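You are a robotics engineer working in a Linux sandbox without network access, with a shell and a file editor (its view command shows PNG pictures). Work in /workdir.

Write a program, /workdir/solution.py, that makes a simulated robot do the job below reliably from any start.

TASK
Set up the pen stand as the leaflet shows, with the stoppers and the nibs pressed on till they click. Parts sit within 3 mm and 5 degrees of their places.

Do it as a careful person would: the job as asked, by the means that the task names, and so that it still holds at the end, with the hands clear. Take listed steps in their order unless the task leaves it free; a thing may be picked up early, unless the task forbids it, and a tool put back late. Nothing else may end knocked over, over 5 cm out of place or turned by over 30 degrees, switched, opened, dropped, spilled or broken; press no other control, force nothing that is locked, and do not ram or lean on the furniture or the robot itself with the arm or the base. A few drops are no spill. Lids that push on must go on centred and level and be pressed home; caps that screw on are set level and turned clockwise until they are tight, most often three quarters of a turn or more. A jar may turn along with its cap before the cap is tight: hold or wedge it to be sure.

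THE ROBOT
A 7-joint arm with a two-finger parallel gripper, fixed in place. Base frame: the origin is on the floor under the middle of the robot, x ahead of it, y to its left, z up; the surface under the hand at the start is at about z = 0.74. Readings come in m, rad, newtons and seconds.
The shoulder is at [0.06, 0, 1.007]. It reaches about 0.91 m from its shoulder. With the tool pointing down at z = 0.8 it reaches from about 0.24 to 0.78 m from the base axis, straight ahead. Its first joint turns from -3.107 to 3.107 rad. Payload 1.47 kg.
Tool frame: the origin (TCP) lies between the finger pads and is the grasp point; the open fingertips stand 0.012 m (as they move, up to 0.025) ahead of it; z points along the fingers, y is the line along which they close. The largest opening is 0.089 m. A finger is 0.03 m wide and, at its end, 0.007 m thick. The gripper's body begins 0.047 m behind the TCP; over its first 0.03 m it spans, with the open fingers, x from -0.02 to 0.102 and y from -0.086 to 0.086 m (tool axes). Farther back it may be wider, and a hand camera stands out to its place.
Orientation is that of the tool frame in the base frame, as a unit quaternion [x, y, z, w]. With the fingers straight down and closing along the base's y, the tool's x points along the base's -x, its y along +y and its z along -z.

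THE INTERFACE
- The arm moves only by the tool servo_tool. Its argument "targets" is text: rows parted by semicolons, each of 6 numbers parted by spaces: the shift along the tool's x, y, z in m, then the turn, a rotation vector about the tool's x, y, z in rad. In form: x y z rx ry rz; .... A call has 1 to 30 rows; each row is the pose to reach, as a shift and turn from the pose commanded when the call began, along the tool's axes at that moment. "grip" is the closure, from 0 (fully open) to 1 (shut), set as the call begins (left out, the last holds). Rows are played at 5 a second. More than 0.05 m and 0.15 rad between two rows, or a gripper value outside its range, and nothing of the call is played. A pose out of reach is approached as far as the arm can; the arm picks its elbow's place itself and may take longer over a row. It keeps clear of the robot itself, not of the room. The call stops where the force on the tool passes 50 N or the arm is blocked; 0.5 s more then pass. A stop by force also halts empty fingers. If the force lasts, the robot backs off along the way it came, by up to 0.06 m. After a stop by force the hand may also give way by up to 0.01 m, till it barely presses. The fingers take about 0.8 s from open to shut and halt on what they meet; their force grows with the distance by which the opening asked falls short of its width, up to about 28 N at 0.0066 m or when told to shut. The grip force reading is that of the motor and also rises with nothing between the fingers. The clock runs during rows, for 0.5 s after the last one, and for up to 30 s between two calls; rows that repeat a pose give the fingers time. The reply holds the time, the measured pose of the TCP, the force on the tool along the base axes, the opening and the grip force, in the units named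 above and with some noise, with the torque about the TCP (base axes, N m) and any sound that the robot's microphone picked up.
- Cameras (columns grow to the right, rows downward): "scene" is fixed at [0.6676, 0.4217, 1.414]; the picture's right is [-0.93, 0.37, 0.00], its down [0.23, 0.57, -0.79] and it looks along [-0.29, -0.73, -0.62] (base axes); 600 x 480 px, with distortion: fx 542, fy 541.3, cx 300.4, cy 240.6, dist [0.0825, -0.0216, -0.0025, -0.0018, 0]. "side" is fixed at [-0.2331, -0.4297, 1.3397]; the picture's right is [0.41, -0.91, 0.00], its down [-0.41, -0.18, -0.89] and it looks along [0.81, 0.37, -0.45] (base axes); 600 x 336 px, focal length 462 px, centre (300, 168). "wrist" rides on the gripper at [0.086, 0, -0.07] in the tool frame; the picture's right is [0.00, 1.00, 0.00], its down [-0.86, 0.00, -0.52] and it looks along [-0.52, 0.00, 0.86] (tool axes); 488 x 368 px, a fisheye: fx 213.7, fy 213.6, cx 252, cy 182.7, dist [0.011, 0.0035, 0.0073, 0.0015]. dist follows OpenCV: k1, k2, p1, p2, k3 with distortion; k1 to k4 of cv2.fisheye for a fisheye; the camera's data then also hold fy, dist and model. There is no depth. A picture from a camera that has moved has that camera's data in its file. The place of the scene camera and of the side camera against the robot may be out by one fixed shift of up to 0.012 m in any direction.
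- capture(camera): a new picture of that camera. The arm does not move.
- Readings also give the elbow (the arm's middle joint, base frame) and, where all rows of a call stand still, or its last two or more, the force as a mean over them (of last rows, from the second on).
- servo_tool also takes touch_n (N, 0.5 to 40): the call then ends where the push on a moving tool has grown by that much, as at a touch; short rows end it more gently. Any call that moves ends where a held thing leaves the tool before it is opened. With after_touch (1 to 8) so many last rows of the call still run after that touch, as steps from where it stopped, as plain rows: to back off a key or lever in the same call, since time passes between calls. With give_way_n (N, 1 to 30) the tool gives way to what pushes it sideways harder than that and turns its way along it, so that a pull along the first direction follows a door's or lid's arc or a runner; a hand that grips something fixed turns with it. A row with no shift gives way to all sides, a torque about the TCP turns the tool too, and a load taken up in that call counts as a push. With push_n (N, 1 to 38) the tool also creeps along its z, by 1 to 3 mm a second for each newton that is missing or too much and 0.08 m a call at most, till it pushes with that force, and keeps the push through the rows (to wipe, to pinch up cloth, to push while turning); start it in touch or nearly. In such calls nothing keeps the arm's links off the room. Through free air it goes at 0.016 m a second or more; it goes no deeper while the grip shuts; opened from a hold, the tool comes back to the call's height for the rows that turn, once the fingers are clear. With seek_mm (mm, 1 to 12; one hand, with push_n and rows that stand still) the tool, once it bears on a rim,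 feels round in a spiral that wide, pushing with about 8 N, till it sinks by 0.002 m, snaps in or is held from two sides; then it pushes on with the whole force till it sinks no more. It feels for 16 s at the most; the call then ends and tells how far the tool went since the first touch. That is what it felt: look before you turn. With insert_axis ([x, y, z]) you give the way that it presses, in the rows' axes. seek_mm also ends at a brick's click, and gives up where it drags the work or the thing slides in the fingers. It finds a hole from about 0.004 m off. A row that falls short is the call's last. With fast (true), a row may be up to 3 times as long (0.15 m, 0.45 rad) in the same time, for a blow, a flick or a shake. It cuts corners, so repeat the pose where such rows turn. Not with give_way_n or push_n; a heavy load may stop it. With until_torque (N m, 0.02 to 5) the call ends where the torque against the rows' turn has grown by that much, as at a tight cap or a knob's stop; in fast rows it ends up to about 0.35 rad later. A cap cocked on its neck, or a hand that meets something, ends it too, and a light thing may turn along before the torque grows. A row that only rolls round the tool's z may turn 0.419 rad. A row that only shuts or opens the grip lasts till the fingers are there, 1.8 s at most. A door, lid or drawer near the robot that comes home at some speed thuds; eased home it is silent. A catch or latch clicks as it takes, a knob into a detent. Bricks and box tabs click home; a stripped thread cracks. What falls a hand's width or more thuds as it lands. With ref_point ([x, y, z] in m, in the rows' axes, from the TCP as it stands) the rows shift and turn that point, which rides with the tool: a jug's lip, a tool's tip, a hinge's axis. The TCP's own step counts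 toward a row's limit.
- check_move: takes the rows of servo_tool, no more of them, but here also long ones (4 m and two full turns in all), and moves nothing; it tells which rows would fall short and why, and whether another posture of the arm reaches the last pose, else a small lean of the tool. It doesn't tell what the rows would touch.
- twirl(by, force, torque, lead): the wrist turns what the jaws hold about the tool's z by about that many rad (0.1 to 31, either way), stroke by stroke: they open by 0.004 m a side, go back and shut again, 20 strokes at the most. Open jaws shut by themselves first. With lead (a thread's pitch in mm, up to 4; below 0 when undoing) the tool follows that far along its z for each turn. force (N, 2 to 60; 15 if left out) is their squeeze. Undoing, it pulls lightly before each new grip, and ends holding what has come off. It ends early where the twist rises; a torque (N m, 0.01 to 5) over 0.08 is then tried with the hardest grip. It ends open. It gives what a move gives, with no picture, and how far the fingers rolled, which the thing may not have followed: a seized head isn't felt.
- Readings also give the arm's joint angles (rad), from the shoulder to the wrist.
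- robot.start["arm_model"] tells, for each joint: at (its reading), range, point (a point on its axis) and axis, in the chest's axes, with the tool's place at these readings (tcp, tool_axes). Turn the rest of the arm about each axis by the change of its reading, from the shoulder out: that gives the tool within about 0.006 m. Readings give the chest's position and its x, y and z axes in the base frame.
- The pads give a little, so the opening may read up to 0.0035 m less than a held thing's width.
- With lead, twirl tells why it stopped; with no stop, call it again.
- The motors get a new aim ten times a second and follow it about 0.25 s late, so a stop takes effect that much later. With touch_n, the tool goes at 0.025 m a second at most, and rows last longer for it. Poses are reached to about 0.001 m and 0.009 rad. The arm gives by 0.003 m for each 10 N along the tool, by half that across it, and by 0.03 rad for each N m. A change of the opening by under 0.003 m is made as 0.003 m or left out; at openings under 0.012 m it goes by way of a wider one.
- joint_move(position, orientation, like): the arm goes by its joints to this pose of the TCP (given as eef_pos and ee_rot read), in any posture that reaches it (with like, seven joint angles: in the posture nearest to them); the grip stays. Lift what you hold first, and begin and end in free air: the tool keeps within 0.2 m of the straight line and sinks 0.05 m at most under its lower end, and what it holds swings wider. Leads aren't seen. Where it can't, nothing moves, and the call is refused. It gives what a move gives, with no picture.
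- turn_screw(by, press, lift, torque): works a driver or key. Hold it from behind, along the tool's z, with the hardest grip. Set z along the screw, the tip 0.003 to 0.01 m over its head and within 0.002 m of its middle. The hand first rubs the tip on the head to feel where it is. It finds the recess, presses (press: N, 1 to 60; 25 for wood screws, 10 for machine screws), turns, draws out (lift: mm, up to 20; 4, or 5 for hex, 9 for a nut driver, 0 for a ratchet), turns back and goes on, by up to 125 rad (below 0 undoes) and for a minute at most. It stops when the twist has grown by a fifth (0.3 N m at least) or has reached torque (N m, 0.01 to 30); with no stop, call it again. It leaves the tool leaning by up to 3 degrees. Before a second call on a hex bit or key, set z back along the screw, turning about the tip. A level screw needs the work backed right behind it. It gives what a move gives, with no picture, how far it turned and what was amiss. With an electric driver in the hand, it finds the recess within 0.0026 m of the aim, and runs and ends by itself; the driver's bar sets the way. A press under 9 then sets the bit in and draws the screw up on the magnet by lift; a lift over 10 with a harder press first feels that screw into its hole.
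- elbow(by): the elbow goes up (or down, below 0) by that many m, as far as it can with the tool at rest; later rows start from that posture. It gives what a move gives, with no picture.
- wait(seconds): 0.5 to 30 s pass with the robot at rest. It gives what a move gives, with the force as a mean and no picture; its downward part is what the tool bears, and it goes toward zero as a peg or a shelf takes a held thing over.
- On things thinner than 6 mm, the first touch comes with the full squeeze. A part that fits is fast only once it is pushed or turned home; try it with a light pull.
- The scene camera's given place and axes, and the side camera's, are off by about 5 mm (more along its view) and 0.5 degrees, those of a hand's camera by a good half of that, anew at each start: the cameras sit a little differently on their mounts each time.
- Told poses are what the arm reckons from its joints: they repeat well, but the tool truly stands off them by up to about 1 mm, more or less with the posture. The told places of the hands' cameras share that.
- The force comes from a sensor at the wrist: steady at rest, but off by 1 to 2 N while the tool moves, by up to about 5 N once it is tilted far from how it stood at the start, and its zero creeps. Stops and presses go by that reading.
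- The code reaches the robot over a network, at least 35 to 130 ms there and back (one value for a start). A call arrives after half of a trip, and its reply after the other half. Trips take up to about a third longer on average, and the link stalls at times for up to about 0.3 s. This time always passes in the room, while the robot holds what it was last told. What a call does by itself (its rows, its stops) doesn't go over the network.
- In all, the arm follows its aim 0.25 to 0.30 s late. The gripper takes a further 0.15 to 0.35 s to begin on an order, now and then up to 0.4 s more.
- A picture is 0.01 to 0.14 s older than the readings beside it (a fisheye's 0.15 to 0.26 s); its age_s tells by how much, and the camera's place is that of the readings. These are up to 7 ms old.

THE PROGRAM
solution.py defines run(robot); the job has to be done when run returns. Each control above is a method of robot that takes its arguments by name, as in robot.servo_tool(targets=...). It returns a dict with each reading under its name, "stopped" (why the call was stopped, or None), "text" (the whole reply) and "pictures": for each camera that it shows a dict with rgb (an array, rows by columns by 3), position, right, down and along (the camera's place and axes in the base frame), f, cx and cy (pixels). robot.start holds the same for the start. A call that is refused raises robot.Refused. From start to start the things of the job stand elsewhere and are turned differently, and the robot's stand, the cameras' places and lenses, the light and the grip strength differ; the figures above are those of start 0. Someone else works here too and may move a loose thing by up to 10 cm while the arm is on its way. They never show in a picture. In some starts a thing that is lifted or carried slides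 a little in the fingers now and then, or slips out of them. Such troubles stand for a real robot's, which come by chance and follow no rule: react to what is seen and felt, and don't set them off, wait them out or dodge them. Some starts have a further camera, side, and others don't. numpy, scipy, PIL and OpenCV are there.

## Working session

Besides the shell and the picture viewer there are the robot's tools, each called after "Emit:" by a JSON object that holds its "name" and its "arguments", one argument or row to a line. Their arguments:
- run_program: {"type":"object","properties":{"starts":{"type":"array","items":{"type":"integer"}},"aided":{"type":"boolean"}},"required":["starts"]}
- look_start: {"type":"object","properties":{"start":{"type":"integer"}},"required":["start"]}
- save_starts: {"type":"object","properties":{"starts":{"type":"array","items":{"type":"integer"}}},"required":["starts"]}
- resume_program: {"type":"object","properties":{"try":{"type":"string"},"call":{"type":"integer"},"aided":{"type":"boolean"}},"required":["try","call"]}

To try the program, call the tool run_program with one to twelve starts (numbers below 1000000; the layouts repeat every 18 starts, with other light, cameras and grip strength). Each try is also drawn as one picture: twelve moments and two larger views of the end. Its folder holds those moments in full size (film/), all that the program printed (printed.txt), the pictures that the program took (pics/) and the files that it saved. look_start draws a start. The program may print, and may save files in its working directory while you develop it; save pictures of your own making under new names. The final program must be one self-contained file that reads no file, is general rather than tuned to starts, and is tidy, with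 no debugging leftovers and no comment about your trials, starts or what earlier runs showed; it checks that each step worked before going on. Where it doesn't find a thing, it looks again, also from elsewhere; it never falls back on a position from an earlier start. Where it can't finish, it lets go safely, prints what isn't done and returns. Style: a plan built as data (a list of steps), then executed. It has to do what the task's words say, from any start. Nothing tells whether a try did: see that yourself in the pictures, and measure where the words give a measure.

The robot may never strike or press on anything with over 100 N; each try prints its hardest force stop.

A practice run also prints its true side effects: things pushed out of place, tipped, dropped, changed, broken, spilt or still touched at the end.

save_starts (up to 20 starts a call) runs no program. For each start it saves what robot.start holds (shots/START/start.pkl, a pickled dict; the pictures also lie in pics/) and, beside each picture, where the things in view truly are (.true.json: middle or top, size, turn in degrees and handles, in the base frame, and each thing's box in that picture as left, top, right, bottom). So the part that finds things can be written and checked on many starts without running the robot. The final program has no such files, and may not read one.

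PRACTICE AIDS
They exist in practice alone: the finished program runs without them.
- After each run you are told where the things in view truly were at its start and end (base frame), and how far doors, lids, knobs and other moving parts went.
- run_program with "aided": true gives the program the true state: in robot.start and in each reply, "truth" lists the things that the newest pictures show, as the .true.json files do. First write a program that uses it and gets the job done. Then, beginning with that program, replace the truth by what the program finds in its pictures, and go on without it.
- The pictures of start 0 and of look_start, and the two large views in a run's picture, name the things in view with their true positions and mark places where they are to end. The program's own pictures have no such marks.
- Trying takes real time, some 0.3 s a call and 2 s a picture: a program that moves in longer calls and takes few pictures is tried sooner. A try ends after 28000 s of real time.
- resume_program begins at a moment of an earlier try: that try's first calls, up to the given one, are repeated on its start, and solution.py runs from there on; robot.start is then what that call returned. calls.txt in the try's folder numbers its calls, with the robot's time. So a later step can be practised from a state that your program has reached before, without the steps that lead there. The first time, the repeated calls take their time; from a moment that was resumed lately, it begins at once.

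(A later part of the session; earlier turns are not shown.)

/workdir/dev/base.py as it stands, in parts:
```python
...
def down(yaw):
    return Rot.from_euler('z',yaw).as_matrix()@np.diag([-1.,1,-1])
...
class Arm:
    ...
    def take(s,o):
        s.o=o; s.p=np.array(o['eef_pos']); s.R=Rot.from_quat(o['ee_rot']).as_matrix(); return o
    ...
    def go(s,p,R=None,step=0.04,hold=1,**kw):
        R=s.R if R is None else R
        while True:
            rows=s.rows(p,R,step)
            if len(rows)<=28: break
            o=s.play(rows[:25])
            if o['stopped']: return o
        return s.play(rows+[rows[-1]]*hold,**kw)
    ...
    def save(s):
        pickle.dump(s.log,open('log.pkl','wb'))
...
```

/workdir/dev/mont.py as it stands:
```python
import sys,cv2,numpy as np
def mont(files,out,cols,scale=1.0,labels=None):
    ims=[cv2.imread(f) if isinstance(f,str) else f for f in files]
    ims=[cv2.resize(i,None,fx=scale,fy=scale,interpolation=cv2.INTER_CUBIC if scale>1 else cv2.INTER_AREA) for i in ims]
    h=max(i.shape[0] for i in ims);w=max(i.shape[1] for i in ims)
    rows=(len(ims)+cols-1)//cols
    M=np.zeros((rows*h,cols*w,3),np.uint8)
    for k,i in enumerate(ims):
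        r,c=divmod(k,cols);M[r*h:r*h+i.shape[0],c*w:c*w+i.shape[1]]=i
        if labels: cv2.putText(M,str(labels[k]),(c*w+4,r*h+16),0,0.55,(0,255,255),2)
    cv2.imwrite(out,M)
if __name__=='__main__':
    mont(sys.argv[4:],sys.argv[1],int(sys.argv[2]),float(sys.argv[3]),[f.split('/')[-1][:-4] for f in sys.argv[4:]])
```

View /workdir/dev/m1.png

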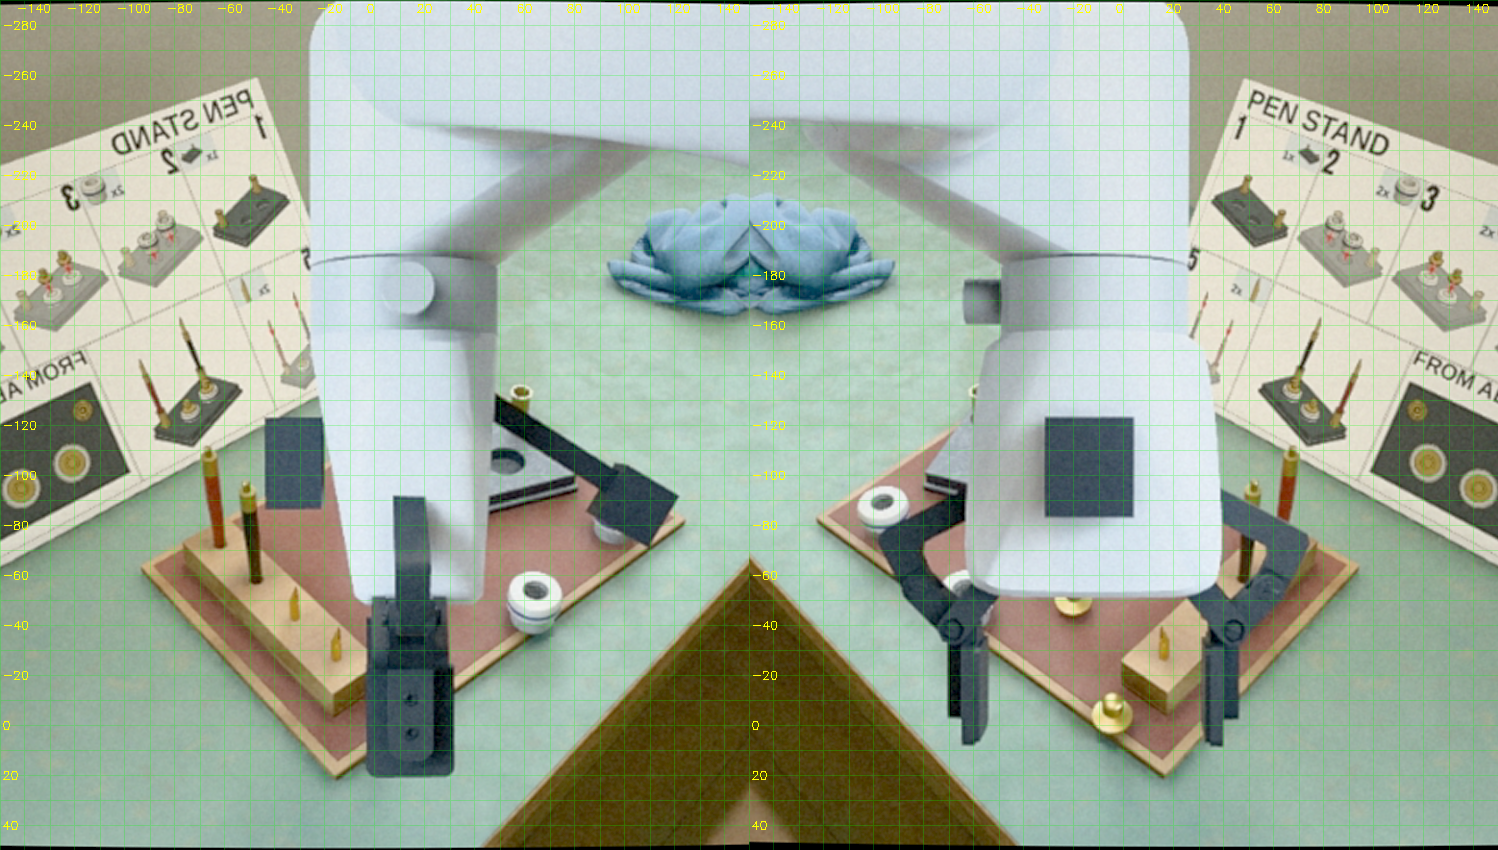

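View /workdir/dev/m2.png

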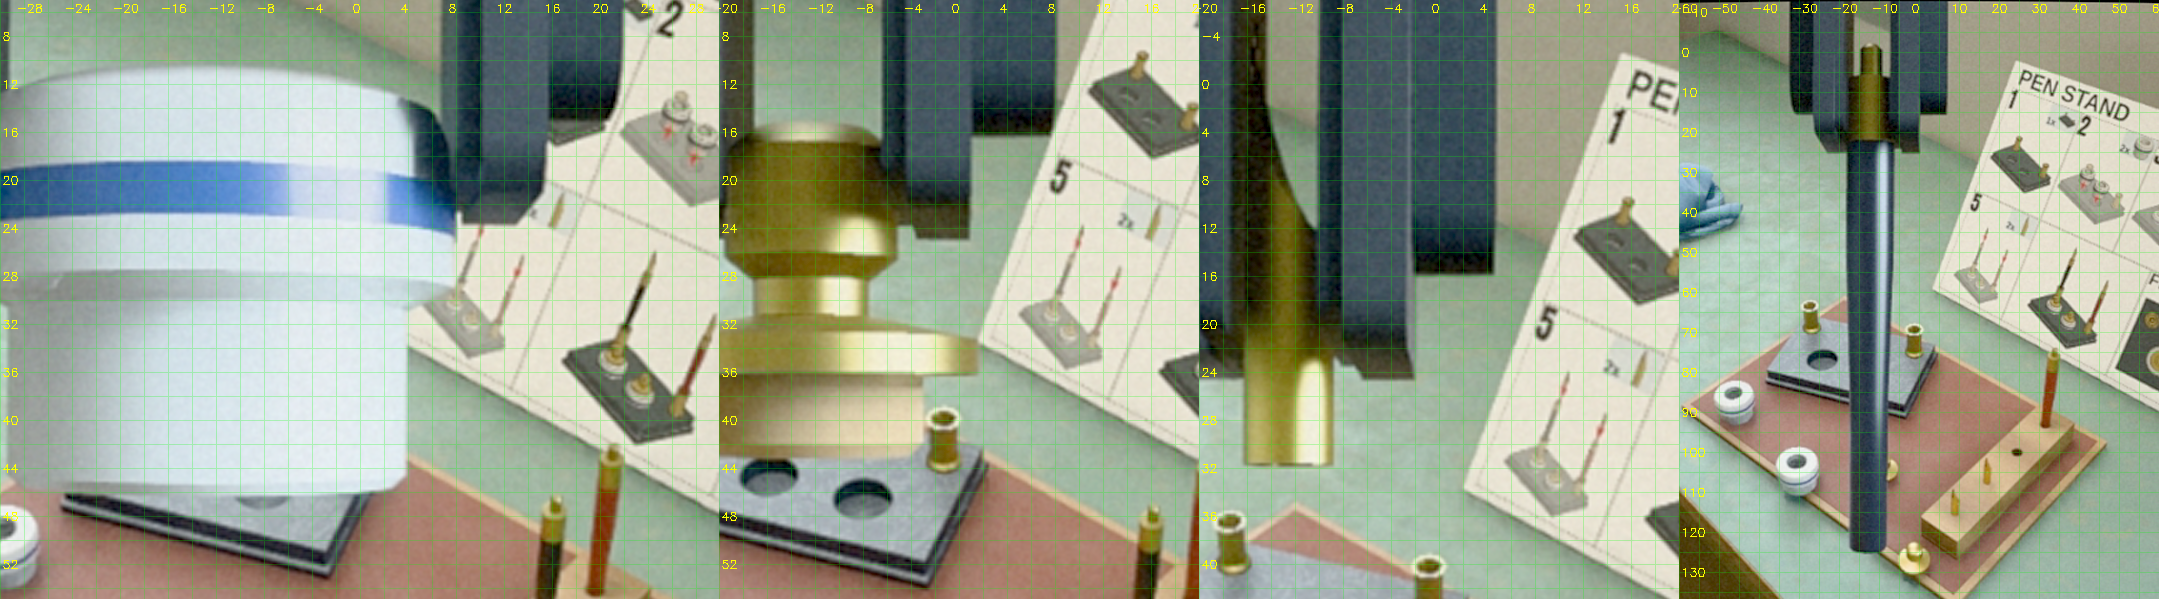

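```bash
cd /workdir; cat > dev/e2.py <<'E'
def run(robot):
    A=Arm(robot); S=robot.start; A.log.append(dict(start=S))
    def H(c,roll,tilt=0.0):
        az=np.arctan2(c[1],c[0]-0.06)
        return Rot.from_rotvec(np.array([np.sin(az),-np.cos(az),0])*tilt).as_matrix()@down(az+roll)
    def mv(p,R):
        try:
            like=[np.arctan2(p[1],p[0]-0.06),0.2,0,1.6,0,1.3,0]
            A.take(robot.joint_move(position=list(map(float,p)),orientation=list(map(float,Rot.from_matrix(R).as_quat())),like=like))
        except robot.Refused as e: print('refused',e); return False
        A.go(p,R,hold=1); return True
    def snap(tag):
        d=A.snap(tag); d['q']=A.o['joint angles']
    p=np.array([0.47,0.1,1.06]); mv(p,H(p,-0.3)); snap('first')
    T={t['name']:t for t in A.log[-1]['truth']}; c=np.array(T['slate stand base']['centre']); b=np.array(T['brown desk board']['centre'])
    az=np.arctan2(b[1],b[0]-0.06); u=np.array([np.cos(az),np.sin(az),0]); v=np.array([-u[1],u[0],0])
    for du,dv,z,roll,tilt in ((-0.05,0.1,0.99,-0.3,0.15),(-0.05,-0.1,0.99,-0.3,0.15),(0.04,0,0.98,-0.3,0.45)):
        p=b+u*du+v*dv; p[2]=z; R=H(p,roll,tilt); A.go(p,R,hold=2); snap('survey')
    for roll in (-0.3,-1.6,-3.1,-4.7):
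        p=c-u*(0.02 if roll>-3 else 0.06); p[2]=0.935; R=H(p,roll,0.15); 
        A.go(p,R,hold=2); snap('cal')
    A.go([p[0],p[1],0.97]);
    A.save()
E
cat dev/base.py dev/e2.py > solution.py
```

```text
(no output)
```

Emit:
{"name": "run_program", "arguments": {
  "starts": [0,1,2,3,4,5,6,7,8],
  "aided": true
}}

```text
start 0: the program ran to its end; ended at 26 s after 18 calls; force stops 0; side effects: none; picture: runs/006_start0/film.png
truly, at the start (base frame, m): slate stand base middle [0.592, -0.114, 0.779], turned 132.0 degrees; china inkwell middle [0.717, -0.08, 0.766], turned 95.0 degrees; black pen holder middle [0.453, -0.23, 0.82], turned 48.0 degrees; china inkwell middle [0.427, -0.035, 0.766], turned 60.0 degrees; red pen holder middle [0.49, -0.263, 0.82], turned 48.0 degrees; brass stopper middle [0.573, -0.245, 0.764], turned -41.0 degrees; gilt nib middle [0.379, -0.163, 0.799], turned -132.0 degrees; brass stopper middle [0.504, 0.003, 0.764], turned 4.0 degrees; gilt nib middle [0.416, -0.196, 0.799], turned -132.0 degrees; clear pane middle [0.113, -0.53, 0.777], turned -135.0 degrees; clear pane middle [0.143, -0.56, 0.777], turned -135.0 degrees; clear pane middle [0.172, -0.59, 0.777], turned -135.0 degrees; backing board middle [0.202, -0.619, 0.777], turned -135.0 degrees; slotted pane stand middle [0.186, -0.603, 0.748], turned -135.0 degrees; backing board middle [0.231, -0.648, 0.777], turned -135.0 degrees; backing board middle [0.261, -0.678, 0.777], turned -135.0 degrees
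truly, at the end (base frame, m): slate stand base middle [0.592, -0.114, 0.779], turned 132.0 degrees; china inkwell middle [0.717, -0.08, 0.766], turned 95.0 degrees; black pen holder middle [0.453, -0.23, 0.82], turned 48.0 degrees; china inkwell middle [0.427, -0.035, 0.766], turned 60.0 degrees; red pen holder middle [0.49, -0.263, 0.82], turned 48.0 degrees; brass stopper middle [0.573, -0.245, 0.764], turned -41.0 degrees; gilt nib middle [0.379, -0.163, 0.799], turned -132.0 degrees; brass stopper middle [0.504, 0.003, 0.764], turned 4.0 degrees; gilt nib middle [0.416, -0.196, 0.799], turned -132.0 degrees; brown desk board middle [0.528, -0.102, 0.745], turned -132.0 degrees; nib block middle [0.434, -0.213, 0.768], turned -132.0 degrees; leaflet middle [0.741, -0.335, 0.873], turned -124.0 degrees

start 1: the program ran to its end; ended at 24 s after 18 calls; force stops 0; side effects: none; picture: runs/006_start1/film.png
truly, at the start (base frame, m): slate stand base middle [0.66, 0.152, 0.779], turned 90.0 degrees; china inkwell middle [0.659, 0.279, 0.766], turned -174.0 degrees; black pen holder middle [0.647, 0.031, 0.82], turned 90.0 degrees; china inkwell middle [0.736, 0.304, 0.766], turned -48.0 degrees; red pen holder middle [0.697, 0.031, 0.82], turned 90.0 degrees; brass stopper middle [0.451, 0.336, 0.752], turned 71.0 degrees; gilt nib middle [0.547, 0.031, 0.799], turned -90.0 degrees; brass stopper middle [0.513, 0.153, 0.764], turned -179.0 degrees; gilt nib middle [0.597, 0.031, 0.799], turned -90.0 degrees
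truly, at the end (base frame, m): slate stand base middle [0.66, 0.152, 0.779], turned 90.0 degrees; china inkwell middle [0.659, 0.279, 0.766], turned -174.0 degrees; black pen holder middle [0.647, 0.031, 0.82], turned 90.0 degrees; china inkwell middle [0.736, 0.304, 0.766], turned -48.0 degrees; red pen holder middle [0.697, 0.031, 0.82], turned 90.0 degrees; brass stopper middle [0.451, 0.336, 0.752], turned 71.0 degrees; gilt nib middle [0.547, 0.031, 0.799], turned -90.0 degrees; brass stopper middle [0.513, 0.153, 0.764], turned -179.0 degrees; gilt nib middle [0.597, 0.031, 0.799], turned -90.0 degrees; brown desk board middle [0.617, 0.176, 0.745], turned -90.0 degrees; nib block middle [0.622, 0.031, 0.768], turned -90.0 degrees; leaflet middle [0.888, 0.227, 0.873], turned -92.0 degrees

start 2: the program ran to its end; ended at 25 s after 18 calls; force stops 0; side effects: none; picture: runs/006_start2/film.png
truly, at the start (base frame, m): slate stand base middle [0.636, 0.315, 0.779], turned -89.0 degrees; china inkwell middle [0.773, 0.442, 0.76], turned 85.0 degrees; black pen holder middle [0.634, 0.17, 0.82], turned 91.0 degrees; china inkwell middle [0.641, 0.463, 0.766], turned 80.0 degrees; red pen holder middle [0.684, 0.171, 0.82], turned 91.0 degrees; brass stopper middle [0.475, 0.279, 0.764], turned 149.0 degrees; gilt nib middle [0.534, 0.168, 0.799], turned -89.0 degrees; brass stopper middle [0.531, 0.334, 0.764], turned 121.0 degrees; gilt nib middle [0.584, 0.169, 0.799], turned -89.0 degrees; nib block middle [0.609, 0.17, 0.768], turned -89.0 degrees
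truly, at the end (base frame, m): slate stand base middle [0.636, 0.315, 0.779], turned -89.0 degrees; china inkwell middle [0.773, 0.442, 0.76], turned 85.0 degrees; black pen holder middle [0.634, 0.17, 0.82], turned 91.0 degrees; china inkwell middle [0.641, 0.463, 0.766], turned 80.0 degrees; red pen holder middle [0.684, 0.171, 0.82], turned 91.0 degrees; brass stopper middle [0.475, 0.279, 0.764], turned 149.0 degrees; gilt nib middle [0.534, 0.168, 0.799], turned -89.0 degrees; brass stopper middle [0.531, 0.334, 0.764], turned 121.0 degrees; gilt nib middle [0.584, 0.169, 0.799], turned -89.0 degrees; brown desk board middle [0.601, 0.315, 0.745], turned -89.0 degrees; nib block middle [0.609, 0.17, 0.768], turned -89.0 degrees; leaflet middle [0.906, 0.245, 0.873], turned -86.0 degrees

start 3: the program ran to its end; ended at 24 s after 18 calls; force stops 0; side effects: none; picture: runs/006_start3/film.png
truly, at the start (base frame, m): slate stand base middle [0.535, 0.233, 0.779], turned 7.0 degrees; china inkwell middle [0.382, 0.254, 0.766], turned -73.0 degrees; black pen holder middle [0.55, 0.141, 0.82], turned 100.0 degrees; china inkwell middle [0.483, 0.408, 0.766], turned -45.0 degrees; red pen holder middle [0.599, 0.15, 0.82], turned 100.0 degrees; brass stopper middle [0.395, 0.186, 0.764], turned -90.0 degrees; gilt nib middle [0.452, 0.124, 0.799], turned -80.0 degrees; brass stopper middle [0.426, 0.328, 0.764], turned -28.0 degrees; gilt nib middle [0.501, 0.133, 0.799], turned -80.0 degrees; brown desk board middle [0.496, 0.279, 0.745], turned -80.0 degrees; nib block middle [0.525, 0.137, 0.768], turned -80.0 degrees
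truly, at the end (base frame, m): slate stand base middle [0.535, 0.233, 0.779], turned 7.0 degrees; china inkwell middle [0.382, 0.254, 0.766], turned -73.0 degrees; black pen holder middle [0.55, 0.141, 0.82], turned 100.0 degrees; china inkwell middle [0.483, 0.408, 0.766], turned -45.0 degrees; red pen holder middle [0.599, 0.15, 0.82], turned 100.0 degrees; brass stopper middle [0.395, 0.186, 0.764], turned -90.0 degrees; gilt nib middle [0.452, 0.124, 0.799], turned -80.0 degrees; brass stopper middle [0.426, 0.328, 0.764], turned -28.0 degrees; gilt nib middle [0.501, 0.133, 0.799], turned -80.0 degrees; nib block middle [0.525, 0.137, 0.768], turned -80.0 degrees; brown desk board middle [0.496, 0.279, 0.745], turned -80.0 degrees; leaflet middle [0.819, 0.191, 0.873], turned -94.0 degrees

start 4: the program ran to its end; ended at 26 s after 18 calls; force stops 0; side effects: none; picture: runs/006_start4/film.png
truly, at the start (base frame, m): slate stand base middle [0.643, 0.1, 0.779], turned 91.0 degrees; china inkwell middle [0.775, 0.048, 0.76], turned 126.0 degrees; black pen holder middle [0.639, -0.022, 0.82], turned 90.0 degrees; china inkwell middle [0.498, 0.255, 0.766], turned 145.0 degrees; red pen holder middle [0.689, -0.022, 0.82], turned 90.0 degrees; brass stopper middle [0.595, 0.279, 0.764], turned -13.0 degrees; gilt nib middle [0.539, -0.022, 0.799], turned -90.0 degrees; brass stopper middle [0.529, 0.135, 0.764], turned 100.0 degrees; gilt nib middle [0.589, -0.022, 0.799], turned -90.0 degrees; nib block middle [0.614, -0.022, 0.768], turned -90.0 degrees; brown desk board middle [0.609, 0.123, 0.745], turned -90.0 degrees
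truly, at the end (base frame, m): slate stand base middle [0.643, 0.1, 0.779], turned 91.0 degrees; china inkwell middle [0.775, 0.048, 0.76], turned 126.0 degrees; black pen holder middle [0.639, -0.022, 0.82], turned 90.0 degrees; china inkwell middle [0.498, 0.255, 0.766], turned 145.0 degrees; red pen holder middle [0.689, -0.022, 0.82], turned 90.0 degrees; brass stopper middle [0.595, 0.279, 0.764], turned -13.0 degrees; gilt nib middle [0.539, -0.022, 0.799], turned -90.0 degrees; brass stopper middle [0.529, 0.135, 0.764], turned 100.0 degrees; gilt nib middle [0.589, -0.022, 0.799], turned -90.0 degrees; brown desk board middle [0.609, 0.123, 0.745], turned -90.0 degrees; nib block middle [0.614, -0.022, 0.768], turned -90.0 degrees; leaflet middle [0.922, 0.094, 0.873], turned -80.0 degrees

start 5: the program ran to its end; ended at 25 s after 18 calls; force stops 0; side effects: none; picture: runs/006_start5/film.png
truly, at the start (base frame, m): slate stand base middle [0.633, 0.28, 0.779], turned -62.0 degrees; china inkwell middle [0.491, 0.19, 0.766], turned 170.0 degrees; black pen holder middle [0.658, 0.051, 0.82], turned 97.0 degrees; china inkwell middle [0.497, 0.315, 0.766], turned 55.0 degrees; red pen holder middle [0.707, 0.057, 0.82], turned 97.0 degrees; brass stopper middle [0.506, 0.039, 0.764], turned 5.0 degrees; gilt nib middle [0.558, 0.04, 0.799], turned -83.0 degrees; brass stopper middle [0.557, 0.139, 0.764], turned -101.0 degrees; gilt nib middle [0.608, 0.046, 0.799], turned -83.0 degrees; brown desk board middle [0.611, 0.192, 0.745], turned -83.0 degrees; nib block middle [0.633, 0.048, 0.768], turned -83.0 degrees
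truly, at the end (base frame, m): slate stand base middle [0.633, 0.28, 0.779], turned -62.0 degrees; china inkwell middle [0.491, 0.19, 0.766], turned 170.0 degrees; black pen holder middle [0.658, 0.051, 0.82], turned 97.0 degrees; china inkwell middle [0.497, 0.315, 0.766], turned 55.0 degrees; red pen holder middle [0.707, 0.057, 0.82], turned 97.0 degrees; brass stopper middle [0.506, 0.039, 0.764], turned 5.0 degrees; gilt nib middle [0.558, 0.04, 0.799], turned -83.0 degrees; brass stopper middle [0.557, 0.139, 0.764], turned -101.0 degrees; gilt nib middle [0.608, 0.046, 0.799], turned -83.0 degrees; brown desk board middle [0.611, 0.192, 0.745], turned -83.0 degrees; nib block middle [0.633, 0.048, 0.768], turned -83.0 degrees; leaflet middle [0.927, 0.136, 0.873], turned -85.0 degrees

start 6: the program ran to its end; ended at 26 s after 18 calls; force stops 0; side effects: none; picture: runs/006_start6/film.png
truly, at the start (base frame, m): slate stand base middle [0.625, -0.122, 0.779], turned -144.0 degrees; china inkwell middle [0.44, 0.026, 0.76], turned -139.0 degrees; black pen holder middle [0.492, -0.198, 0.82], turned 47.0 degrees; china inkwell middle [0.72, -0.018, 0.766], turned 47.0 degrees; red pen holder middle [0.529, -0.232, 0.82], turned 47.0 degrees; brass stopper middle [0.782, -0.053, 0.756], turned 140.0 degrees; gilt nib middle [0.419, -0.13, 0.799], turned -133.0 degrees; brass stopper middle [0.539, -0.029, 0.764], turned 78.0 degrees; gilt nib middle [0.455, -0.164, 0.799], turned -133.0 degrees; clear pane middle [0.143, -0.56, 0.777], turned -135.0 degrees; clear pane middle [0.113, -0.53, 0.777], turned -135.0 degrees; clear pane middle [0.172, -0.59, 0.777], turned -135.0 degrees; backing board middle [0.201, -0.619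, 0.777], turned -135.0 degrees; nib block middle [0.474, -0.181, 0.768], turned -133.0 degrees; backing board middle [0.231, -0.649, 0.777], turned -135.0 degrees; slotted pane stand middle [0.186, -0.603, 0.748], turned -135.0 degrees
truly, at the end (base frame, m): slate stand base middle [0.625, -0.122, 0.779], turned -144.0 degrees; china inkwell middle [0.44, 0.026, 0.76], turned -139.0 degrees; black pen holder middle [0.492, -0.198, 0.82], turned 47.0 degrees; china inkwell middle [0.72, -0.018, 0.766], turned 47.0 degrees; red pen holder middle [0.529, -0.232, 0.82], turned 47.0 degrees; brass stopper middle [0.782, -0.053, 0.756], turned 140.0 degrees; gilt nib middle [0.419, -0.13, 0.799], turned -133.0 degrees; brass stopper middle [0.539, -0.029, 0.764], turned 78.0 degrees; gilt nib middle [0.455, -0.164, 0.799], turned -133.0 degrees; brown desk board middle [0.568, -0.071, 0.745], turned -133.0 degrees; nib block middle [0.474, -0.181, 0.768], turned -133.0 degrees; leaflet middle [0.818, -0.218, 0.873], turned -130.0 degrees

start 7: the program ran to its end; ended at 25 s after 18 calls; force stops 0; side effects: none; picture: runs/006_start7/film.png
truly, at the start (base frame, m): slate stand base middle [0.634, 0.353, 0.779], turned -82.0 degrees; china inkwell middle [0.762, 0.308, 0.761], turned 93.0 degrees; black pen holder middle [0.649, 0.209, 0.82], turned 98.0 degrees; china inkwell middle [0.75, 0.485, 0.761], turned -66.0 degrees; red pen holder middle [0.698, 0.216, 0.82], turned 98.0 degrees; brass stopper middle [0.609, 0.504, 0.764], turned -161.0 degrees; gilt nib middle [0.55, 0.195, 0.799], turned -82.0 degrees; brass stopper middle [0.522, 0.315, 0.764], turned -76.0 degrees; gilt nib middle [0.599, 0.202, 0.799], turned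 -82.0 degrees; nib block middle [0.624, 0.206, 0.768], turned -82.0 degrees; brown desk board middle [0.599, 0.348, 0.745], turned -82.0 degrees
truly, at the end (base frame, m): slate stand base middle [0.634, 0.353, 0.779], turned -82.0 degrees; china inkwell middle [0.762, 0.308, 0.761], turned 93.0 degrees; black pen holder middle [0.649, 0.209, 0.82], turned 98.0 degrees; china inkwell middle [0.75, 0.485, 0.761], turned -66.0 degrees; red pen holder middle [0.698, 0.216, 0.82], turned 98.0 degrees; brass stopper middle [0.609, 0.504, 0.764], turned -161.0 degrees; gilt nib middle [0.55, 0.195, 0.799], turned -82.0 degrees; brass stopper middle [0.522, 0.315, 0.764], turned -76.0 degrees; gilt nib middle [0.599, 0.202, 0.799], turned -82.0 degrees; brown desk board middle [0.599, 0.348, 0.745], turned -82.0 degrees; nib block middle [0.624, 0.206, 0.768], turned -82.0 degrees; leaflet middle [0.89, 0.421, 0.873], turned -95.0 degrees

start 8: the program ran to its end; ended at 25 s after 18 calls; force stops 0; side effects: none; picture: runs/006_start8/film.png
truly, at the start (base frame, m): slate stand base middle [0.611, 0.213, 0.779], turned -91.0 degrees; china inkwell middle [0.59, 0.338, 0.766], turned 166.0 degrees; black pen holder middle [0.604, 0.068, 0.82], turned 89.0 degrees; china inkwell middle [0.687, 0.346, 0.766], turned -174.0 degrees; red pen holder middle [0.654, 0.067, 0.82], turned 89.0 degrees; brass stopper middle [0.416, 0.359, 0.751], turned 24.0 degrees; gilt nib middle [0.504, 0.07, 0.799], turned -91.0 degrees; brass stopper middle [0.475, 0.155, 0.764], turned -19.0 degrees; gilt nib middle [0.554, 0.069, 0.799], turned -91.0 degrees; nib block middle [0.579, 0.069, 0.768], turned -91.0 degrees; brown desk board middle [0.576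, 0.214, 0.745], turned -91.0 degrees; leaflet middle [0.874, 0.203, 0.873], turned -76.0 degrees
truly, at the end (base frame, m): slate stand base middle [0.611, 0.213, 0.779], turned -91.0 degrees; china inkwell middle [0.59, 0.338, 0.766], turned 166.0 degrees; black pen holder middle [0.604, 0.068, 0.82], turned 89.0 degrees; china inkwell middle [0.687, 0.346, 0.766], turned -174.0 degrees; red pen holder middle [0.654, 0.067, 0.82], turned 89.0 degrees; brass stopper middle [0.416, 0.359, 0.751], turned 24.0 degrees; gilt nib middle [0.504, 0.07, 0.799], turned -91.0 degrees; brass stopper middle [0.475, 0.155, 0.764], turned -19.0 degrees; gilt nib middle [0.554, 0.069, 0.799], turned -91.0 degrees; brown desk board middle [0.576, 0.214, 0.745], turned -91.0 degrees; nib block middle [0.579, 0.069, 0.768], turned -91.0 degrees; leaflet middle [0.874, 0.203, 0.873], turned -76.0 degrees
```

```bash
cd /workdir; mkdir -p src
cat > src/10_shapes.py <<'E'
"""Set up the pen stand: inkwells, stoppers, pen holders and nibs, in the leaflet's order.

Everything is found by fitting solid models of the parts to the wrist camera's
pictures. Grasps and paths are chosen against the same models. The plan is the
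list PLAN at the end of this file; run() works through it and checks each step.
"""
import cv2
import numpy as np
from scipy.spatial.transform import Rotation

MM = 0.001
DEG = np.pi / 180
X, Y, Z = np.eye(3)
TABLE_Z = 0.74
GREEN, LEATHER, WOOD, SLATE, BRASS, WHITE, BLUE, CORK, RED, BLACK, HAND = range(11)


# ------------------------------------------------------------------ geometry

def unit(v):
    v = np.asarray(v, float)
    return v / (np.linalg.norm(v, axis=-1, keepdims=True) + 1e-12)


def norm(v):
    return np.linalg.norm(v, axis=-1)


def turn(vector):
    return Rotation.from_rotvec(vector).as_matrix()


def turn_of(matrix):
    return Rotation.from_matrix(matrix).as_rotvec()


def angle(a, b):
    return np.arccos(np.clip(np.sum(unit(a) * unit(b), -1), -1, 1))


def heading(v):
    return np.arctan2(v[1], v[0])


def wrap(a):
    return (a + np.pi) % (2 * np.pi) - np.pi


def ring_of(count):
    a = (np.arange(count) + 0.5) * 2 * np.pi / count
    return np.stack([np.cos(a), np.sin(a), 0 * a], 1)


class Pose:
    """A place p and axes R; calling it maps points out of its frame."""

    def __init__(self, p=(0, 0, 0), R=np.eye(3)):
        self.p, self.R = np.array(p, float), np.array(R, float)

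    def __call__(self, points):
        return np.asarray(points) @ self.R.T + self.p

    def __matmul__(self, other):
        return Pose(self(other.p), self.R @ other.R)

    def local(self, points):
        return (points - self.p) @ self.R

    def inverse(self):
        return Pose(-self.p @ self.R, self.R.T)

    def shifted(self, by):
        return Pose(self.p + by, self.R)

    @property
    def axis(self):
        return self.R[:, 2]

    @property
    def tilt(self):
        return angle(self.axis, Z)


def slab(origin, rays, low, high):
    """Where rays enter and leave a box."""
    step = 1 / np.where(np.abs(rays) < 1e-9, 1e-9, rays)
    a, b = (low - origin) * step, (high - origin) * step
    return np.maximum(np.minimum(a, b).max(1), 0), np.maximum(a, b).min(1)


class Box:
    """A box between two corners (mm), with the round holes of its top face."""

    def __init__(self, low, high, stuff, holes=(), frame=Pose(), sharp='top sides'):
        self.low, self.high = np.array(low) * MM, np.array(high) * MM
        self.stuff, self.frame = stuff, frame
        size = self.high - self.low
        lines = []
        for k, (i, j) in enumerate(((1, 2), (0, 2), (0, 1))):
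            count = int(np.clip(size[k] / (3 * MM), 3, 40))
            for a in (self.low, self.high):
                for b in (self.low, self.high):
                    if ('sides' if k == 2 else 'top' if b is self.high else 'foot') in sharp:
                        points = np.zeros((count, 3))
                        points[:, k] = self.low[k] + size[k] * np.linspace(0.06, 0.94, count)
                        points[:, i], points[:, j] = a[i], b[j]
                        lines.append((points, np.tile(np.eye(3)[k], (count, 1))))
        for x, y, radius in holes:
            ring = ring_of(int(16 + 2 * radius))
            lines.append(((ring * radius + (x, y, high[2])) * MM, np.cross(Z, ring)))
        self.lines = lines

    def distance(self, points):
        d = np.maximum(self.low - points, points - self.high)
        return norm(np.maximum(d, 0)) + np.minimum(d.max(-1), 0)

    def hit(self, origin, rays, shrink=0.0):
        enter, leave = slab(origin, rays, self.low + shrink, self.high - shrink)
        return np.where(enter < leave, enter, np.inf), np.full(len(rays), self.stuff)

    def outline(self, eye):
        return self.lines


class Lathe:
    """A turned solid. Its profile lists (radius mm, height mm, stuff from there on, sharp)."""
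    CELL, MARGIN = 0.2 * MM, 16 * MM

    def __init__(self, profile, frame=Pose()):
        self.frame = frame
        self.rz = np.array([row[:2] for row in profile]) * MM
        (_, bottom), (radius, top) = self.rz.min(0), self.rz.max(0)
        self.low, self.high = np.array([-radius, -radius, bottom]), np.array([radius, radius, top])
        r, z = np.meshgrid(np.arange(0, radius + self.MARGIN, self.CELL),
                           np.arange(bottom - self.MARGIN, top + self.MARGIN, self.CELL), indexing='ij')
        grid = np.stack([r, z], -1)
        gaps, inside = [], np.zeros(r.shape, bool)
        for a, b in zip(self.rz[:-1], self.rz[1:]):
            along = np.clip((grid - a) @ (b - a) / ((b - a) @ (b - a)), 0, 1)
            gaps.append(norm(grid - a - along[..., None] * (b - a)))
            if a[1] != b[1]:
                inside ^= ((a[1] > z) != (b[1] > z)) & (r < a[0] + (z - a[1]) * (b[0] - a[0]) / (b[1] - a[1]))
        self.field = np.min(gaps, 0) * np.where(inside, -1, 1)
        self.stuffs = np.array([row[2] for row in profile])[np.argmin(gaps, 0)]
        self.lines = []
        for r, z, _, sharp in profile:
            if sharp:
                ring = ring_of(int(16 + 2 * r))
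                self.lines.append(((ring * r + Z * z) * MM, np.cross(Z, ring)))

    def cells(self, points):
        i = np.hypot(points[..., 0], points[..., 1]) / self.CELL
        j = (points[..., 2] - self.low[2] + self.MARGIN) / self.CELL
        ci, cj = np.minimum(i, self.field.shape[0] - 1), np.clip(j, 0, self.field.shape[1] - 1)
        return ((ci + 0.5).astype(int), (cj + 0.5).astype(int)), np.hypot(i - ci, j - cj) * self.CELL

    def distance(self, points):
        cell, beyond = self.cells(points)
        d = self.field[cell]
        return np.where(beyond > 0, np.hypot(d, beyond), d)

    def hit(self, origin, rays, shrink=0.0):
        depth, stuff = np.full(len(rays), np.inf), np.zeros(len(rays), int)
        enter, leave = slab(origin, rays, self.low, self.high)
        k = np.flatnonzero(enter < leave)
        if len(k):
            t = enter[k, None] + (leave - enter)[k, None] * np.linspace(0, 1, 40)
            points = origin + t[..., None] * rays[k, None]
            solid = self.distance(points) < -shrink
            rows, first = np.arange(len(k)), solid.argmax(1)
            depth[k] = np.where(solid.any(1), t[rows, first], np.inf)
            stuff[k] = self.stuffs[self.cells(points[rows, first])[0]]
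        return depth, stuff

    def outline(self, eye):
        lines = list(self.lines)
        reach, bearing = np.hypot(eye[0], eye[1]) + 1e-9, heading(eye)
        for a, b in zip(self.rz[:-1], self.rz[1:]):
            dr, dz = b - a
            if dz < 1.9 * MM:
                continue
            cosine = (a[0] + dr * (eye[2] - a[1]) / dz) / reach
            if abs(cosine) < 0.97:
                count = max(2, int(dz / (1.6 * MM)))
                rz = a + (b - a) * ((np.arange(count) + 0.5) / count)[:, None]
                for side in (-1, 1):
                    phi = bearing + side * np.arccos(cosine)
                    out = np.array([np.cos(phi), np.sin(phi), 0])
                    lines.append((rz[:, :1] * out + rz[:, 1:] * Z, np.tile(unit(dr * out + dz * Z), (count, 1))))
        return lines


class NibTube(Lathe):
    """A tube whose upper part is cut away to a point on its -y side."""
    RADIUS, SHOULDER, LENGTH = 3.8 * MM, 20 * MM, 38 * MM

    def __init__(self):
        r, top = self.RADIUS / MM, self.LENGTH / MM
        super().__init__([(0, 0, BRASS, 0), (r, 0, BRASS, 1), (r, top, BRASS, 0), (0, top, BRASS, 0)])
        z = np.linspace(self.SHOULDER + 0.2 * MM, self.LENGTH - 0.3 * MM, 18)
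        for side in (-1, 1):
            points = np.stack([side * np.sqrt(self.RADIUS ** 2 - self.cut(z) ** 2), self.cut(z), z], 1)
            self.lines.append((points, unit(np.gradient(points, axis=0))))

    def cut(self, z):
        return self.RADIUS * (2 * ((self.LENGTH - np.clip(z, 0, self.LENGTH)) / (self.LENGTH - self.SHOULDER)) ** 2 - 1)

    def distance(self, points):
        return np.maximum(super().distance(points), 0.8 * (points[..., 1] - self.cut(points[..., 2])))

    def outline(self, eye):
        return [(p[self.distance(p) < 0.3 * MM], t[self.distance(p) < 0.3 * MM]) for p, t in super().outline(eye)]


class Thing:
    """Some solids at a pose."""

    def __init__(self, kind, pose, solids=None):
        self.kind, self.pose = kind, pose
        self.solids = solids or MODELS[kind]

    def distance(self, points):
        return np.min([s.distance((self.pose @ s.frame).local(points)) for s in self.solids], 0)

    def outline(self, eye):
        """Points on the edges that show from the eye, with the edges' directions."""
        points, tangents = [], []
        for solid in self.solids:
            frame = self.pose @ solid.frame
            for p, t in solid.outline(frame.local(eye)):
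                points.append(frame(p))
                tangents.append(t @ frame.R.T)
        return np.vstack(points), np.vstack(tangents)


def cast(things, eye, rays, shrink=0.0):
    """The depth and the stuff that each ray meets first; the table lies under everything."""
    depth = (TABLE_Z - shrink - eye[2]) / np.minimum(rays[:, 2], -1e-3)
    stuff = np.full(len(rays), GREEN)
    for thing in things:
        for solid in thing.solids:
            frame = thing.pose @ solid.frame
            d, s = solid.hit(frame.local(eye), rays @ frame.R, shrink)
            nearer = d < depth
            depth, stuff = np.where(nearer, d, depth), np.where(nearer, s, stuff)
    return depth, stuff


# -------------------------------------------------------------------- models

WELLS = [(-29, -15), (29, -15)]
SOCKETS = [(-63, 29), (63, 29)]
RACK = {'nib': [(0, -75), (0, -25)], 'black holder': [(0, 25)], 'red holder': [(0, 75)]}
SLATE_TOP, SOCKET_TOP, BLOCK_TOP = 24, 58, 30
SOCKET = [(0, 24, BRASS, 0), (10.5, 24, BRASS, 1), (10.5, 26, BRASS, 0), (7.5, 28, BRASS, 0), (7.5, 53, BRASS, 0),
          (10, 56, BRASS, 0), (10, 58, BRASS, 1), (7.8, 58, BRASS, 1), (5.5, 53, BRASS, 0), (5.5, 26, BRASS, 0),
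          (0, 26, BRASS, 0)]
LEAFLET_LEAN = 30 * DEG


def holder(stuff):
    return [Lathe([(0, 0, stuff, 0), (4.4, 0, stuff, 1), (4.6, 30, stuff, 0), (6, 80, stuff, 0), (5.3, 105, BRASS, 1),
                   (5.6, 105.1, BRASS, 0), (5.6, 121, BRASS, 1), (2.8, 121, BRASS, 0), (2.8, 128.2, BRASS, 1),
                   (2, 129, BRASS, 0), (0, 129, BRASS, 0)])]


MODELS = {
    'board': [Box((-195, -130, 0), (195, 130, 9.9), WOOD, sharp='top'),
              Box((-187, -122, 0), (187, 122, 10), LEATHER, sharp='top')],
    'base': [Box((-85, -55, 0), (85, 55, 6), SLATE, sharp=''),
             Box((-81, -51, 0), (81, 51, SLATE_TOP), SLATE, [(x, y, 17.5) for x, y in WELLS], sharp='top')]
            + [Lathe(SOCKET, Pose((x * MM, y * MM, 0))) for x, y in SOCKETS],
    'block': [Box((-22, -98, 0), (22, 98, BLOCK_TOP), WOOD, sharp='top sides foot')],
    'leaflet': [Box((-210, 0, 0), (210, 3, 306), WHITE, frame=Pose(R=turn(-LEAFLET_LEAN * X)), sharp='top sides foot')],
    'inkwell': [Lathe([(0, 0, WHITE, 0), (15.7, 0, WHITE, 0), (16.9, 1.2, WHITE, 1), (16.9, 15, WHITE, 0),
                       (21, 17.5, WHITE, 1), (21, 21.5, BLUE, 1), (21, 26, WHITE, 1), (20.3, 30.5, WHITE, 1),
                       (18, 33, WHITE, 0), (10.8, 33, WHITE, 0), (10, 32.2, SLATE, 1), (10, 5, SLATE, 0),
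                       (0, 5, SLATE, 0)])],
    'stopper': [Lathe([(0, 0, CORK, 0), (9, 0, CORK, 1), (9.9, 1.2, CORK, 0), (9.9, 7, BRASS, 0), (14.5, 7, BRASS, 1),
                       (14.5, 10, BRASS, 1), (4.8, 12, BRASS, 0), (4.8, 15, BRASS, 0), (7.4, 17, BRASS, 1),
                       (7.4, 26, BRASS, 1), (4, 27.7, BRASS, 0), (0, 28, BRASS, 0)])],
    'black holder': holder(BLACK),
    'red holder': holder(RED),
    'nib': [NibTube()],
}

FULL_GAP = 0.0889
PAD = 16


def tip_of(gap):
    """How far the fingertips stand ahead of the TCP; they swing on an arc."""
    return np.sqrt(0.055 ** 2 - (0.0355 - (FULL_GAP - gap) / 2) ** 2) - 0.030


def fingers(gap, grow=0):
    """The boxes of both fingers and their links, in the tool frame."""
    y, z = gap / 2 / MM, tip_of(gap) / MM
    boxes = []
    for low, high in (((-PAD, y, z - 45), (PAD, y + 7, z)), ((-9, y + 7, z - 45), (9, y + 13.5, z - 9)),
                      ((-PAD, y, z - 62), (PAD, y + 20, z - 40)), ((-9, y, z - 95), (9, y + 42, z - 55))):
        for side in (0, np.pi):
            boxes.append(Box(np.array(low) - grow, np.array(high) + grow, HAND, frame=Pose(R=turn(side * Z)), sharp=''))
    return boxes


PALM = [Box((-23, -52, -110), (23, 52, -47), HAND, sharp=''), Box((-36, -50, -190), (36, 50, -110), HAND, sharp='')]
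FITTINGS = [Box((-56, -19, -120), (-23, 19, -82), HAND, sharp=''),
            Box((-14, -13, -26), (14, 13, 0), HAND, frame=Pose((0.086, 0, -0.074), turn(-31 * DEG * Y)), sharp=''),
            Box((-60, -7, -22), (-14, 7, -10), HAND, frame=Pose((0.086, 0, -0.074), turn(-31 * DEG * Y)), sharp='')]
E
cat > src/20_view.py <<'E'


# -------------------------------------------------------------------- pictures

class View:
    """One picture of the wrist camera. `mount` is a list that holds the camera's correction."""

    def __init__(self, picture, told, mount, tool, gap):
        self.rgb = picture['rgb'].astype(np.float32)
        self.focal = np.array([picture['f'], picture.get('fy', picture['f'])])
        self.centre = np.array([picture['cx'], picture['cy']])
        self.dist = np.array(picture['dist'], float)
        self.told, self.mount = told, mount
        self.hand = Thing('hand', tool, fingers(gap, grow=2) + PALM)
        self.size = np.array(self.rgb.shape[1::-1])

    @property
    def pose(self):
        return self.told @ self.mount[0]

    def bend(self, theta):
        return theta * np.polyval([*self.dist[::-1], 1], theta ** 2)

    def project(self, points):
        q = self.pose.local(points)
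        r = np.hypot(q[..., 0], q[..., 1]) + 1e-12
        return q[..., :2] * (self.bend(np.arctan2(r, q[..., 2])) / r)[..., None] * self.focal + self.centre

    def rays(self, pixels):
        q = (pixels - self.centre) / self.focal
        r = norm(q) + 1e-12
        table = np.linspace(0, 1.6, 400)
        theta = np.interp(r, self.bend(table), table)
        return np.concatenate([q * (np.sin(theta) / r)[..., None], np.cos(theta)[..., None]], -1) @ self.pose.R.T

    def inside(self, pixels, margin=5):
        return (((pixels > margin) & (pixels < self.size - margin)).all(-1)
                & (norm(pixels - self.centre) < 0.485 * self.size[0] - margin))

    def sample(self, image, pixels):
        q = pixels.astype(np.float32)
        return cv2.remap(image, q[..., 0], q[..., 1], cv2.INTER_CUBIC, borderMode=cv2.BORDER_REPLICATE)

    def visible_edges(self, thing, others):
        """The thing's edge points that nothing hides, with their directions."""
        eye = self.pose.p
        points, tangents = thing.outline(eye)
        keep = self.inside(self.project(points)) & (norm(np.cross(unit(points - eye), tangents)) > 0.2)
        points, tangents = points[keep], tangents[keep]
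        depth, _ = cast([thing, self.hand, *others], eye, unit(points - eye), shrink=0.25 * MM)
        keep = depth > norm(points - eye) - 0.8 * MM
        return points[keep], tangents[keep]

    def find_edges(self, points, tangents, reach):
        """For each point: the picture's normal, the offset of the real edge along it and its strength."""
        pixels = self.project(points)
        along = unit(self.project(points + tangents * 0.2 * MM) - pixels)
        normal = np.stack([-along[:, 1], along[:, 0]], 1)
        steps = np.arange(-reach - 1, reach + 1.01, 0.5)
        line = pixels[:, None] + steps[:, None] * normal[:, None]
        colours = sum(self.sample(self.rgb, line + s * along[:, None]) for s in (-1, 0, 1)) / 3
        slope = norm(colours[:, 2:] - colours[:, :-2]) / np.sqrt(colours[:, 1:-1].mean(-1).clip(0) + 15)
        peak = (slope[:, 1:-1] >= slope[:, 2:]) & (slope[:, 1:-1] > slope[:, :-2])
        merit = peak * np.sqrt(slope[:, 1:-1]) * np.exp(-(steps[2:-2] / reach) ** 2)
        rows, k = np.arange(len(points)), merit.argmax(1) + 1
        a, b, c = slope[rows, k - 1], slope[rows, k], slope[rows, k + 1]
        offset = steps[k + 1] + 0.25 * np.clip((c - a) / (2 * b - a - c + 1e-9), -1, 1)
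        return normal, offset, np.where(merit.max(1) > 0, b, 0)


def fit(views, things, sigmas, others=(), reaches=(4, 3, 2, 1.5, 1.5), mount_sigma=None):
    """Move the things (and, with mount_sigma, the camera) till their edges meet those of the pictures.

    sigmas holds for each thing how far it may be off: six figures (shift, turn)
    and the axes that they refer to. Returns each thing's share of edges found.
    """
    n = 6 * len(things) + 6
    prior, moved = np.zeros((n, n)), np.zeros(n)
    for k, (sigma, axes) in enumerate([*sigmas, (mount_sigma or [1e-7] * 6, np.eye(3))]):
        frame = np.kron(np.eye(2), axes)
        prior[6 * k:6 * k + 6, 6 * k:6 * k + 6] = frame @ np.diag(np.array(sigma, float) ** -2) @ frame.T
    for reach in reaches:
        rows, offsets, weights, owners = [np.zeros((0, n))], [np.zeros(0)], [np.zeros(0)], [np.zeros(0)]
        for view in views:
            camera = view.pose
            for k, thing in enumerate(things):
                points, tangents = view.visible_edges(thing, [t for t in (*things, *others) if t is not thing])
                if len(points) < 4:
                    continue
                normal, offset, strength = view.find_edges(points, tangents, reach)
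                pixels = view.project(points)
                g = np.stack([np.sum((view.project(points + 1e-5 * e) - pixels) * normal, 1) for e in np.eye(3)], 1) / 1e-5
                row = np.zeros((len(points), n))
                row[:, 6 * k:6 * k + 6] = np.hstack([g, np.cross(points - thing.pose.p, g)])
                row[:, -6:] = -np.hstack([g @ camera.R, np.cross(points - camera.p, g) @ camera.R])
                rows.append(row)
                offsets.append(offset)
                weights.append(np.clip(strength / 1.5, 0, 1) ** 2)
                owners.append(np.full(len(points), k))
        rows, offsets, weights, owners = np.vstack(rows), *map(np.concatenate, (offsets, weights, owners))
        step = np.zeros(n)
        for scale in (1.0, 0.6, 0.4, 0.3, 0.3):
            w = weights / (1 + ((offsets - rows @ step) / (scale * reach)) ** 2) ** 2
            step = np.linalg.solve(rows.T @ (rows * w[:, None]) + prior, rows.T @ (w * offsets) - prior @ moved)
        moved += step
        for k, thing in enumerate(things):
            thing.pose = Pose(thing.pose.p + step[6 * k:6 * k + 3], turn(step[6 * k + 3:6 * k + 6]) @ thing.pose.R)
        if mount_sigma:
            views[0].mount[0] = views[0].mount[0] @ Pose(step[-6:-3], turn(step[-3:]))
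    found = (np.abs(offsets - rows @ step) < 0.7) & (weights > 0.15)
    return [found[owners == k].sum() / max(np.sum(owners == k), 12) for k in range(len(things))]
E
cat > dev/lib.py <<'E'
import glob,sys,pickle,os
sys.path.insert(0,'/workdir/dev')
for f in sorted(glob.glob('/workdir/src/*.py')): exec(compile(open(f).read(),f,'exec'))
from mont import mont
np.set_printoptions(precision=4,suppress=True,linewidth=170)
def truth_things(tr):
    out=[]
    for t in tr:
        n=t['name']; k={'slate stand base':'base','brown desk board':'board','nib block':'block','china inkwell':'inkwell','brass stopper':'stopper','black pen holder':'black holder','red pen holder':'red holder','gilt nib':'nib','leaflet':'leaflet'}.get(n)
        if not k: continue
        R=turn(Z*t['yaw']*DEG); p=np.array(t['centre'])-Z*t['size'][2]/2
        if k=='leaflet': p=p-R[:,1]*0.0965
        th=Thing(k,Pose(p,R)); th.truth=t; out.append(th)
    return out
def load_views(run,mount=None):
    L=pickle.load(open(f'/workdir/runs/{run}/log.pkl','rb')); L=[c for c in L if c.get('cam')=='wrist']
    mount=mount or [Pose()]
    A=np.vstack([np.hstack([c['R'],np.eye(3)]) for c in L]); b=np.concatenate([c['position']-c['p'] for c in L])
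    x=np.linalg.solve(A.T@A+np.diag([0,0,0,1,1,1])*0.04+1e-9*np.eye(6),A.T@b)
    V=[]
    for c in L:
        R=Rotation.from_matrix(np.stack([c['right'],c['down'],c['along']],1)).as_matrix()
        v=View(c,Pose(c['position']-x[3:],R),mount,Pose(c['p'],c['R']),c['gap']); v.tag=c['tag']; v.truth=c['truth']; v.c=c; V.append(v)
    return V,x
def overlay(v,things,scale=2,box=None,others=()):
    im=cv2.resize(v.rgb[...,::-1].astype(np.uint8),None,fx=scale,fy=scale,interpolation=cv2.INTER_CUBIC)
    for t in things:
        P,T=v.visible_edges(t,[o for o in [*things,*others] if o is not t])
        for q in v.project(P): cv2.circle(im,tuple(np.round(((q+.5)*scale-.5)*8).astype(int)),6,(0,255,0) if t.kind not in('board',) else (255,0,255),-1,cv2.LINE_AA,3)
    if box is not None:
        c=(v.project(box[0])*scale).astype(int); h=box[1]*scale
        im=cv2.copyMakeBorder(im,h,h,h,h,0)[max(c[1],0):c[1]+2*h,max(c[0],0):c[0]+2*h]
    return im
E
cat > dev/t1.py <<'E'
from lib import *
import time
FLAT=([.01,.01,1e-5,1e-4,1e-4,.1],np.eye(3))
for run in ['006_start%d'%i for i in range(9)]:
    V,x=load_views(run); T=truth_things(V[0].truth)
    big=[t for t in T if t.kind in('base','board','block')]; oth=[t for t in T if t not in big and t.truth['tilt']<10]
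    p0=[t.pose for t in big]; t0=time.time()
    q=fit(V[1:],big,[FLAT]*3,oth,reaches=(8,5,3,2,1.5,1.5),mount_sigma=[.004]*3+[.008]*3)
    m=V[0].mount[0]
    print(run,'%.1fs'%(time.time()-t0),np.round(q,2),'mount',m.p*1000,turn_of(m.R)/DEG,'bias',x[3:]*1000,[np.round((t.pose.p-p.p)[:2]*1000,1) for t,p in zip(big,p0)])
    if run.endswith('3'):
        mont([overlay(v,big+oth) for v in (V[3],V[4],V[5],V[6])],'dev/m1.png',2)
E
cd /workdir && PYTHONPATH=dev python3 dev/t1.py
```

```text
Traceback (most recent call last):
  File "/workdir/dev/t1.py", line 1, in <module>
    from lib import *
  File "/workdir/dev/lib.py", line 3, in <module>
    for f in sorted(glob.glob('/workdir/src/*.py')): exec(compile(open(f).read(),f,'exec'))
                                                     ~~~~^^^^^^^^^^^^^^^^^^^^^^^^^^^^^^^^^^
  File "/workdir/src/10_shapes.py", line 7, in <module>
    import cv2
ModuleNotFoundError: No module named 'cv2'
```

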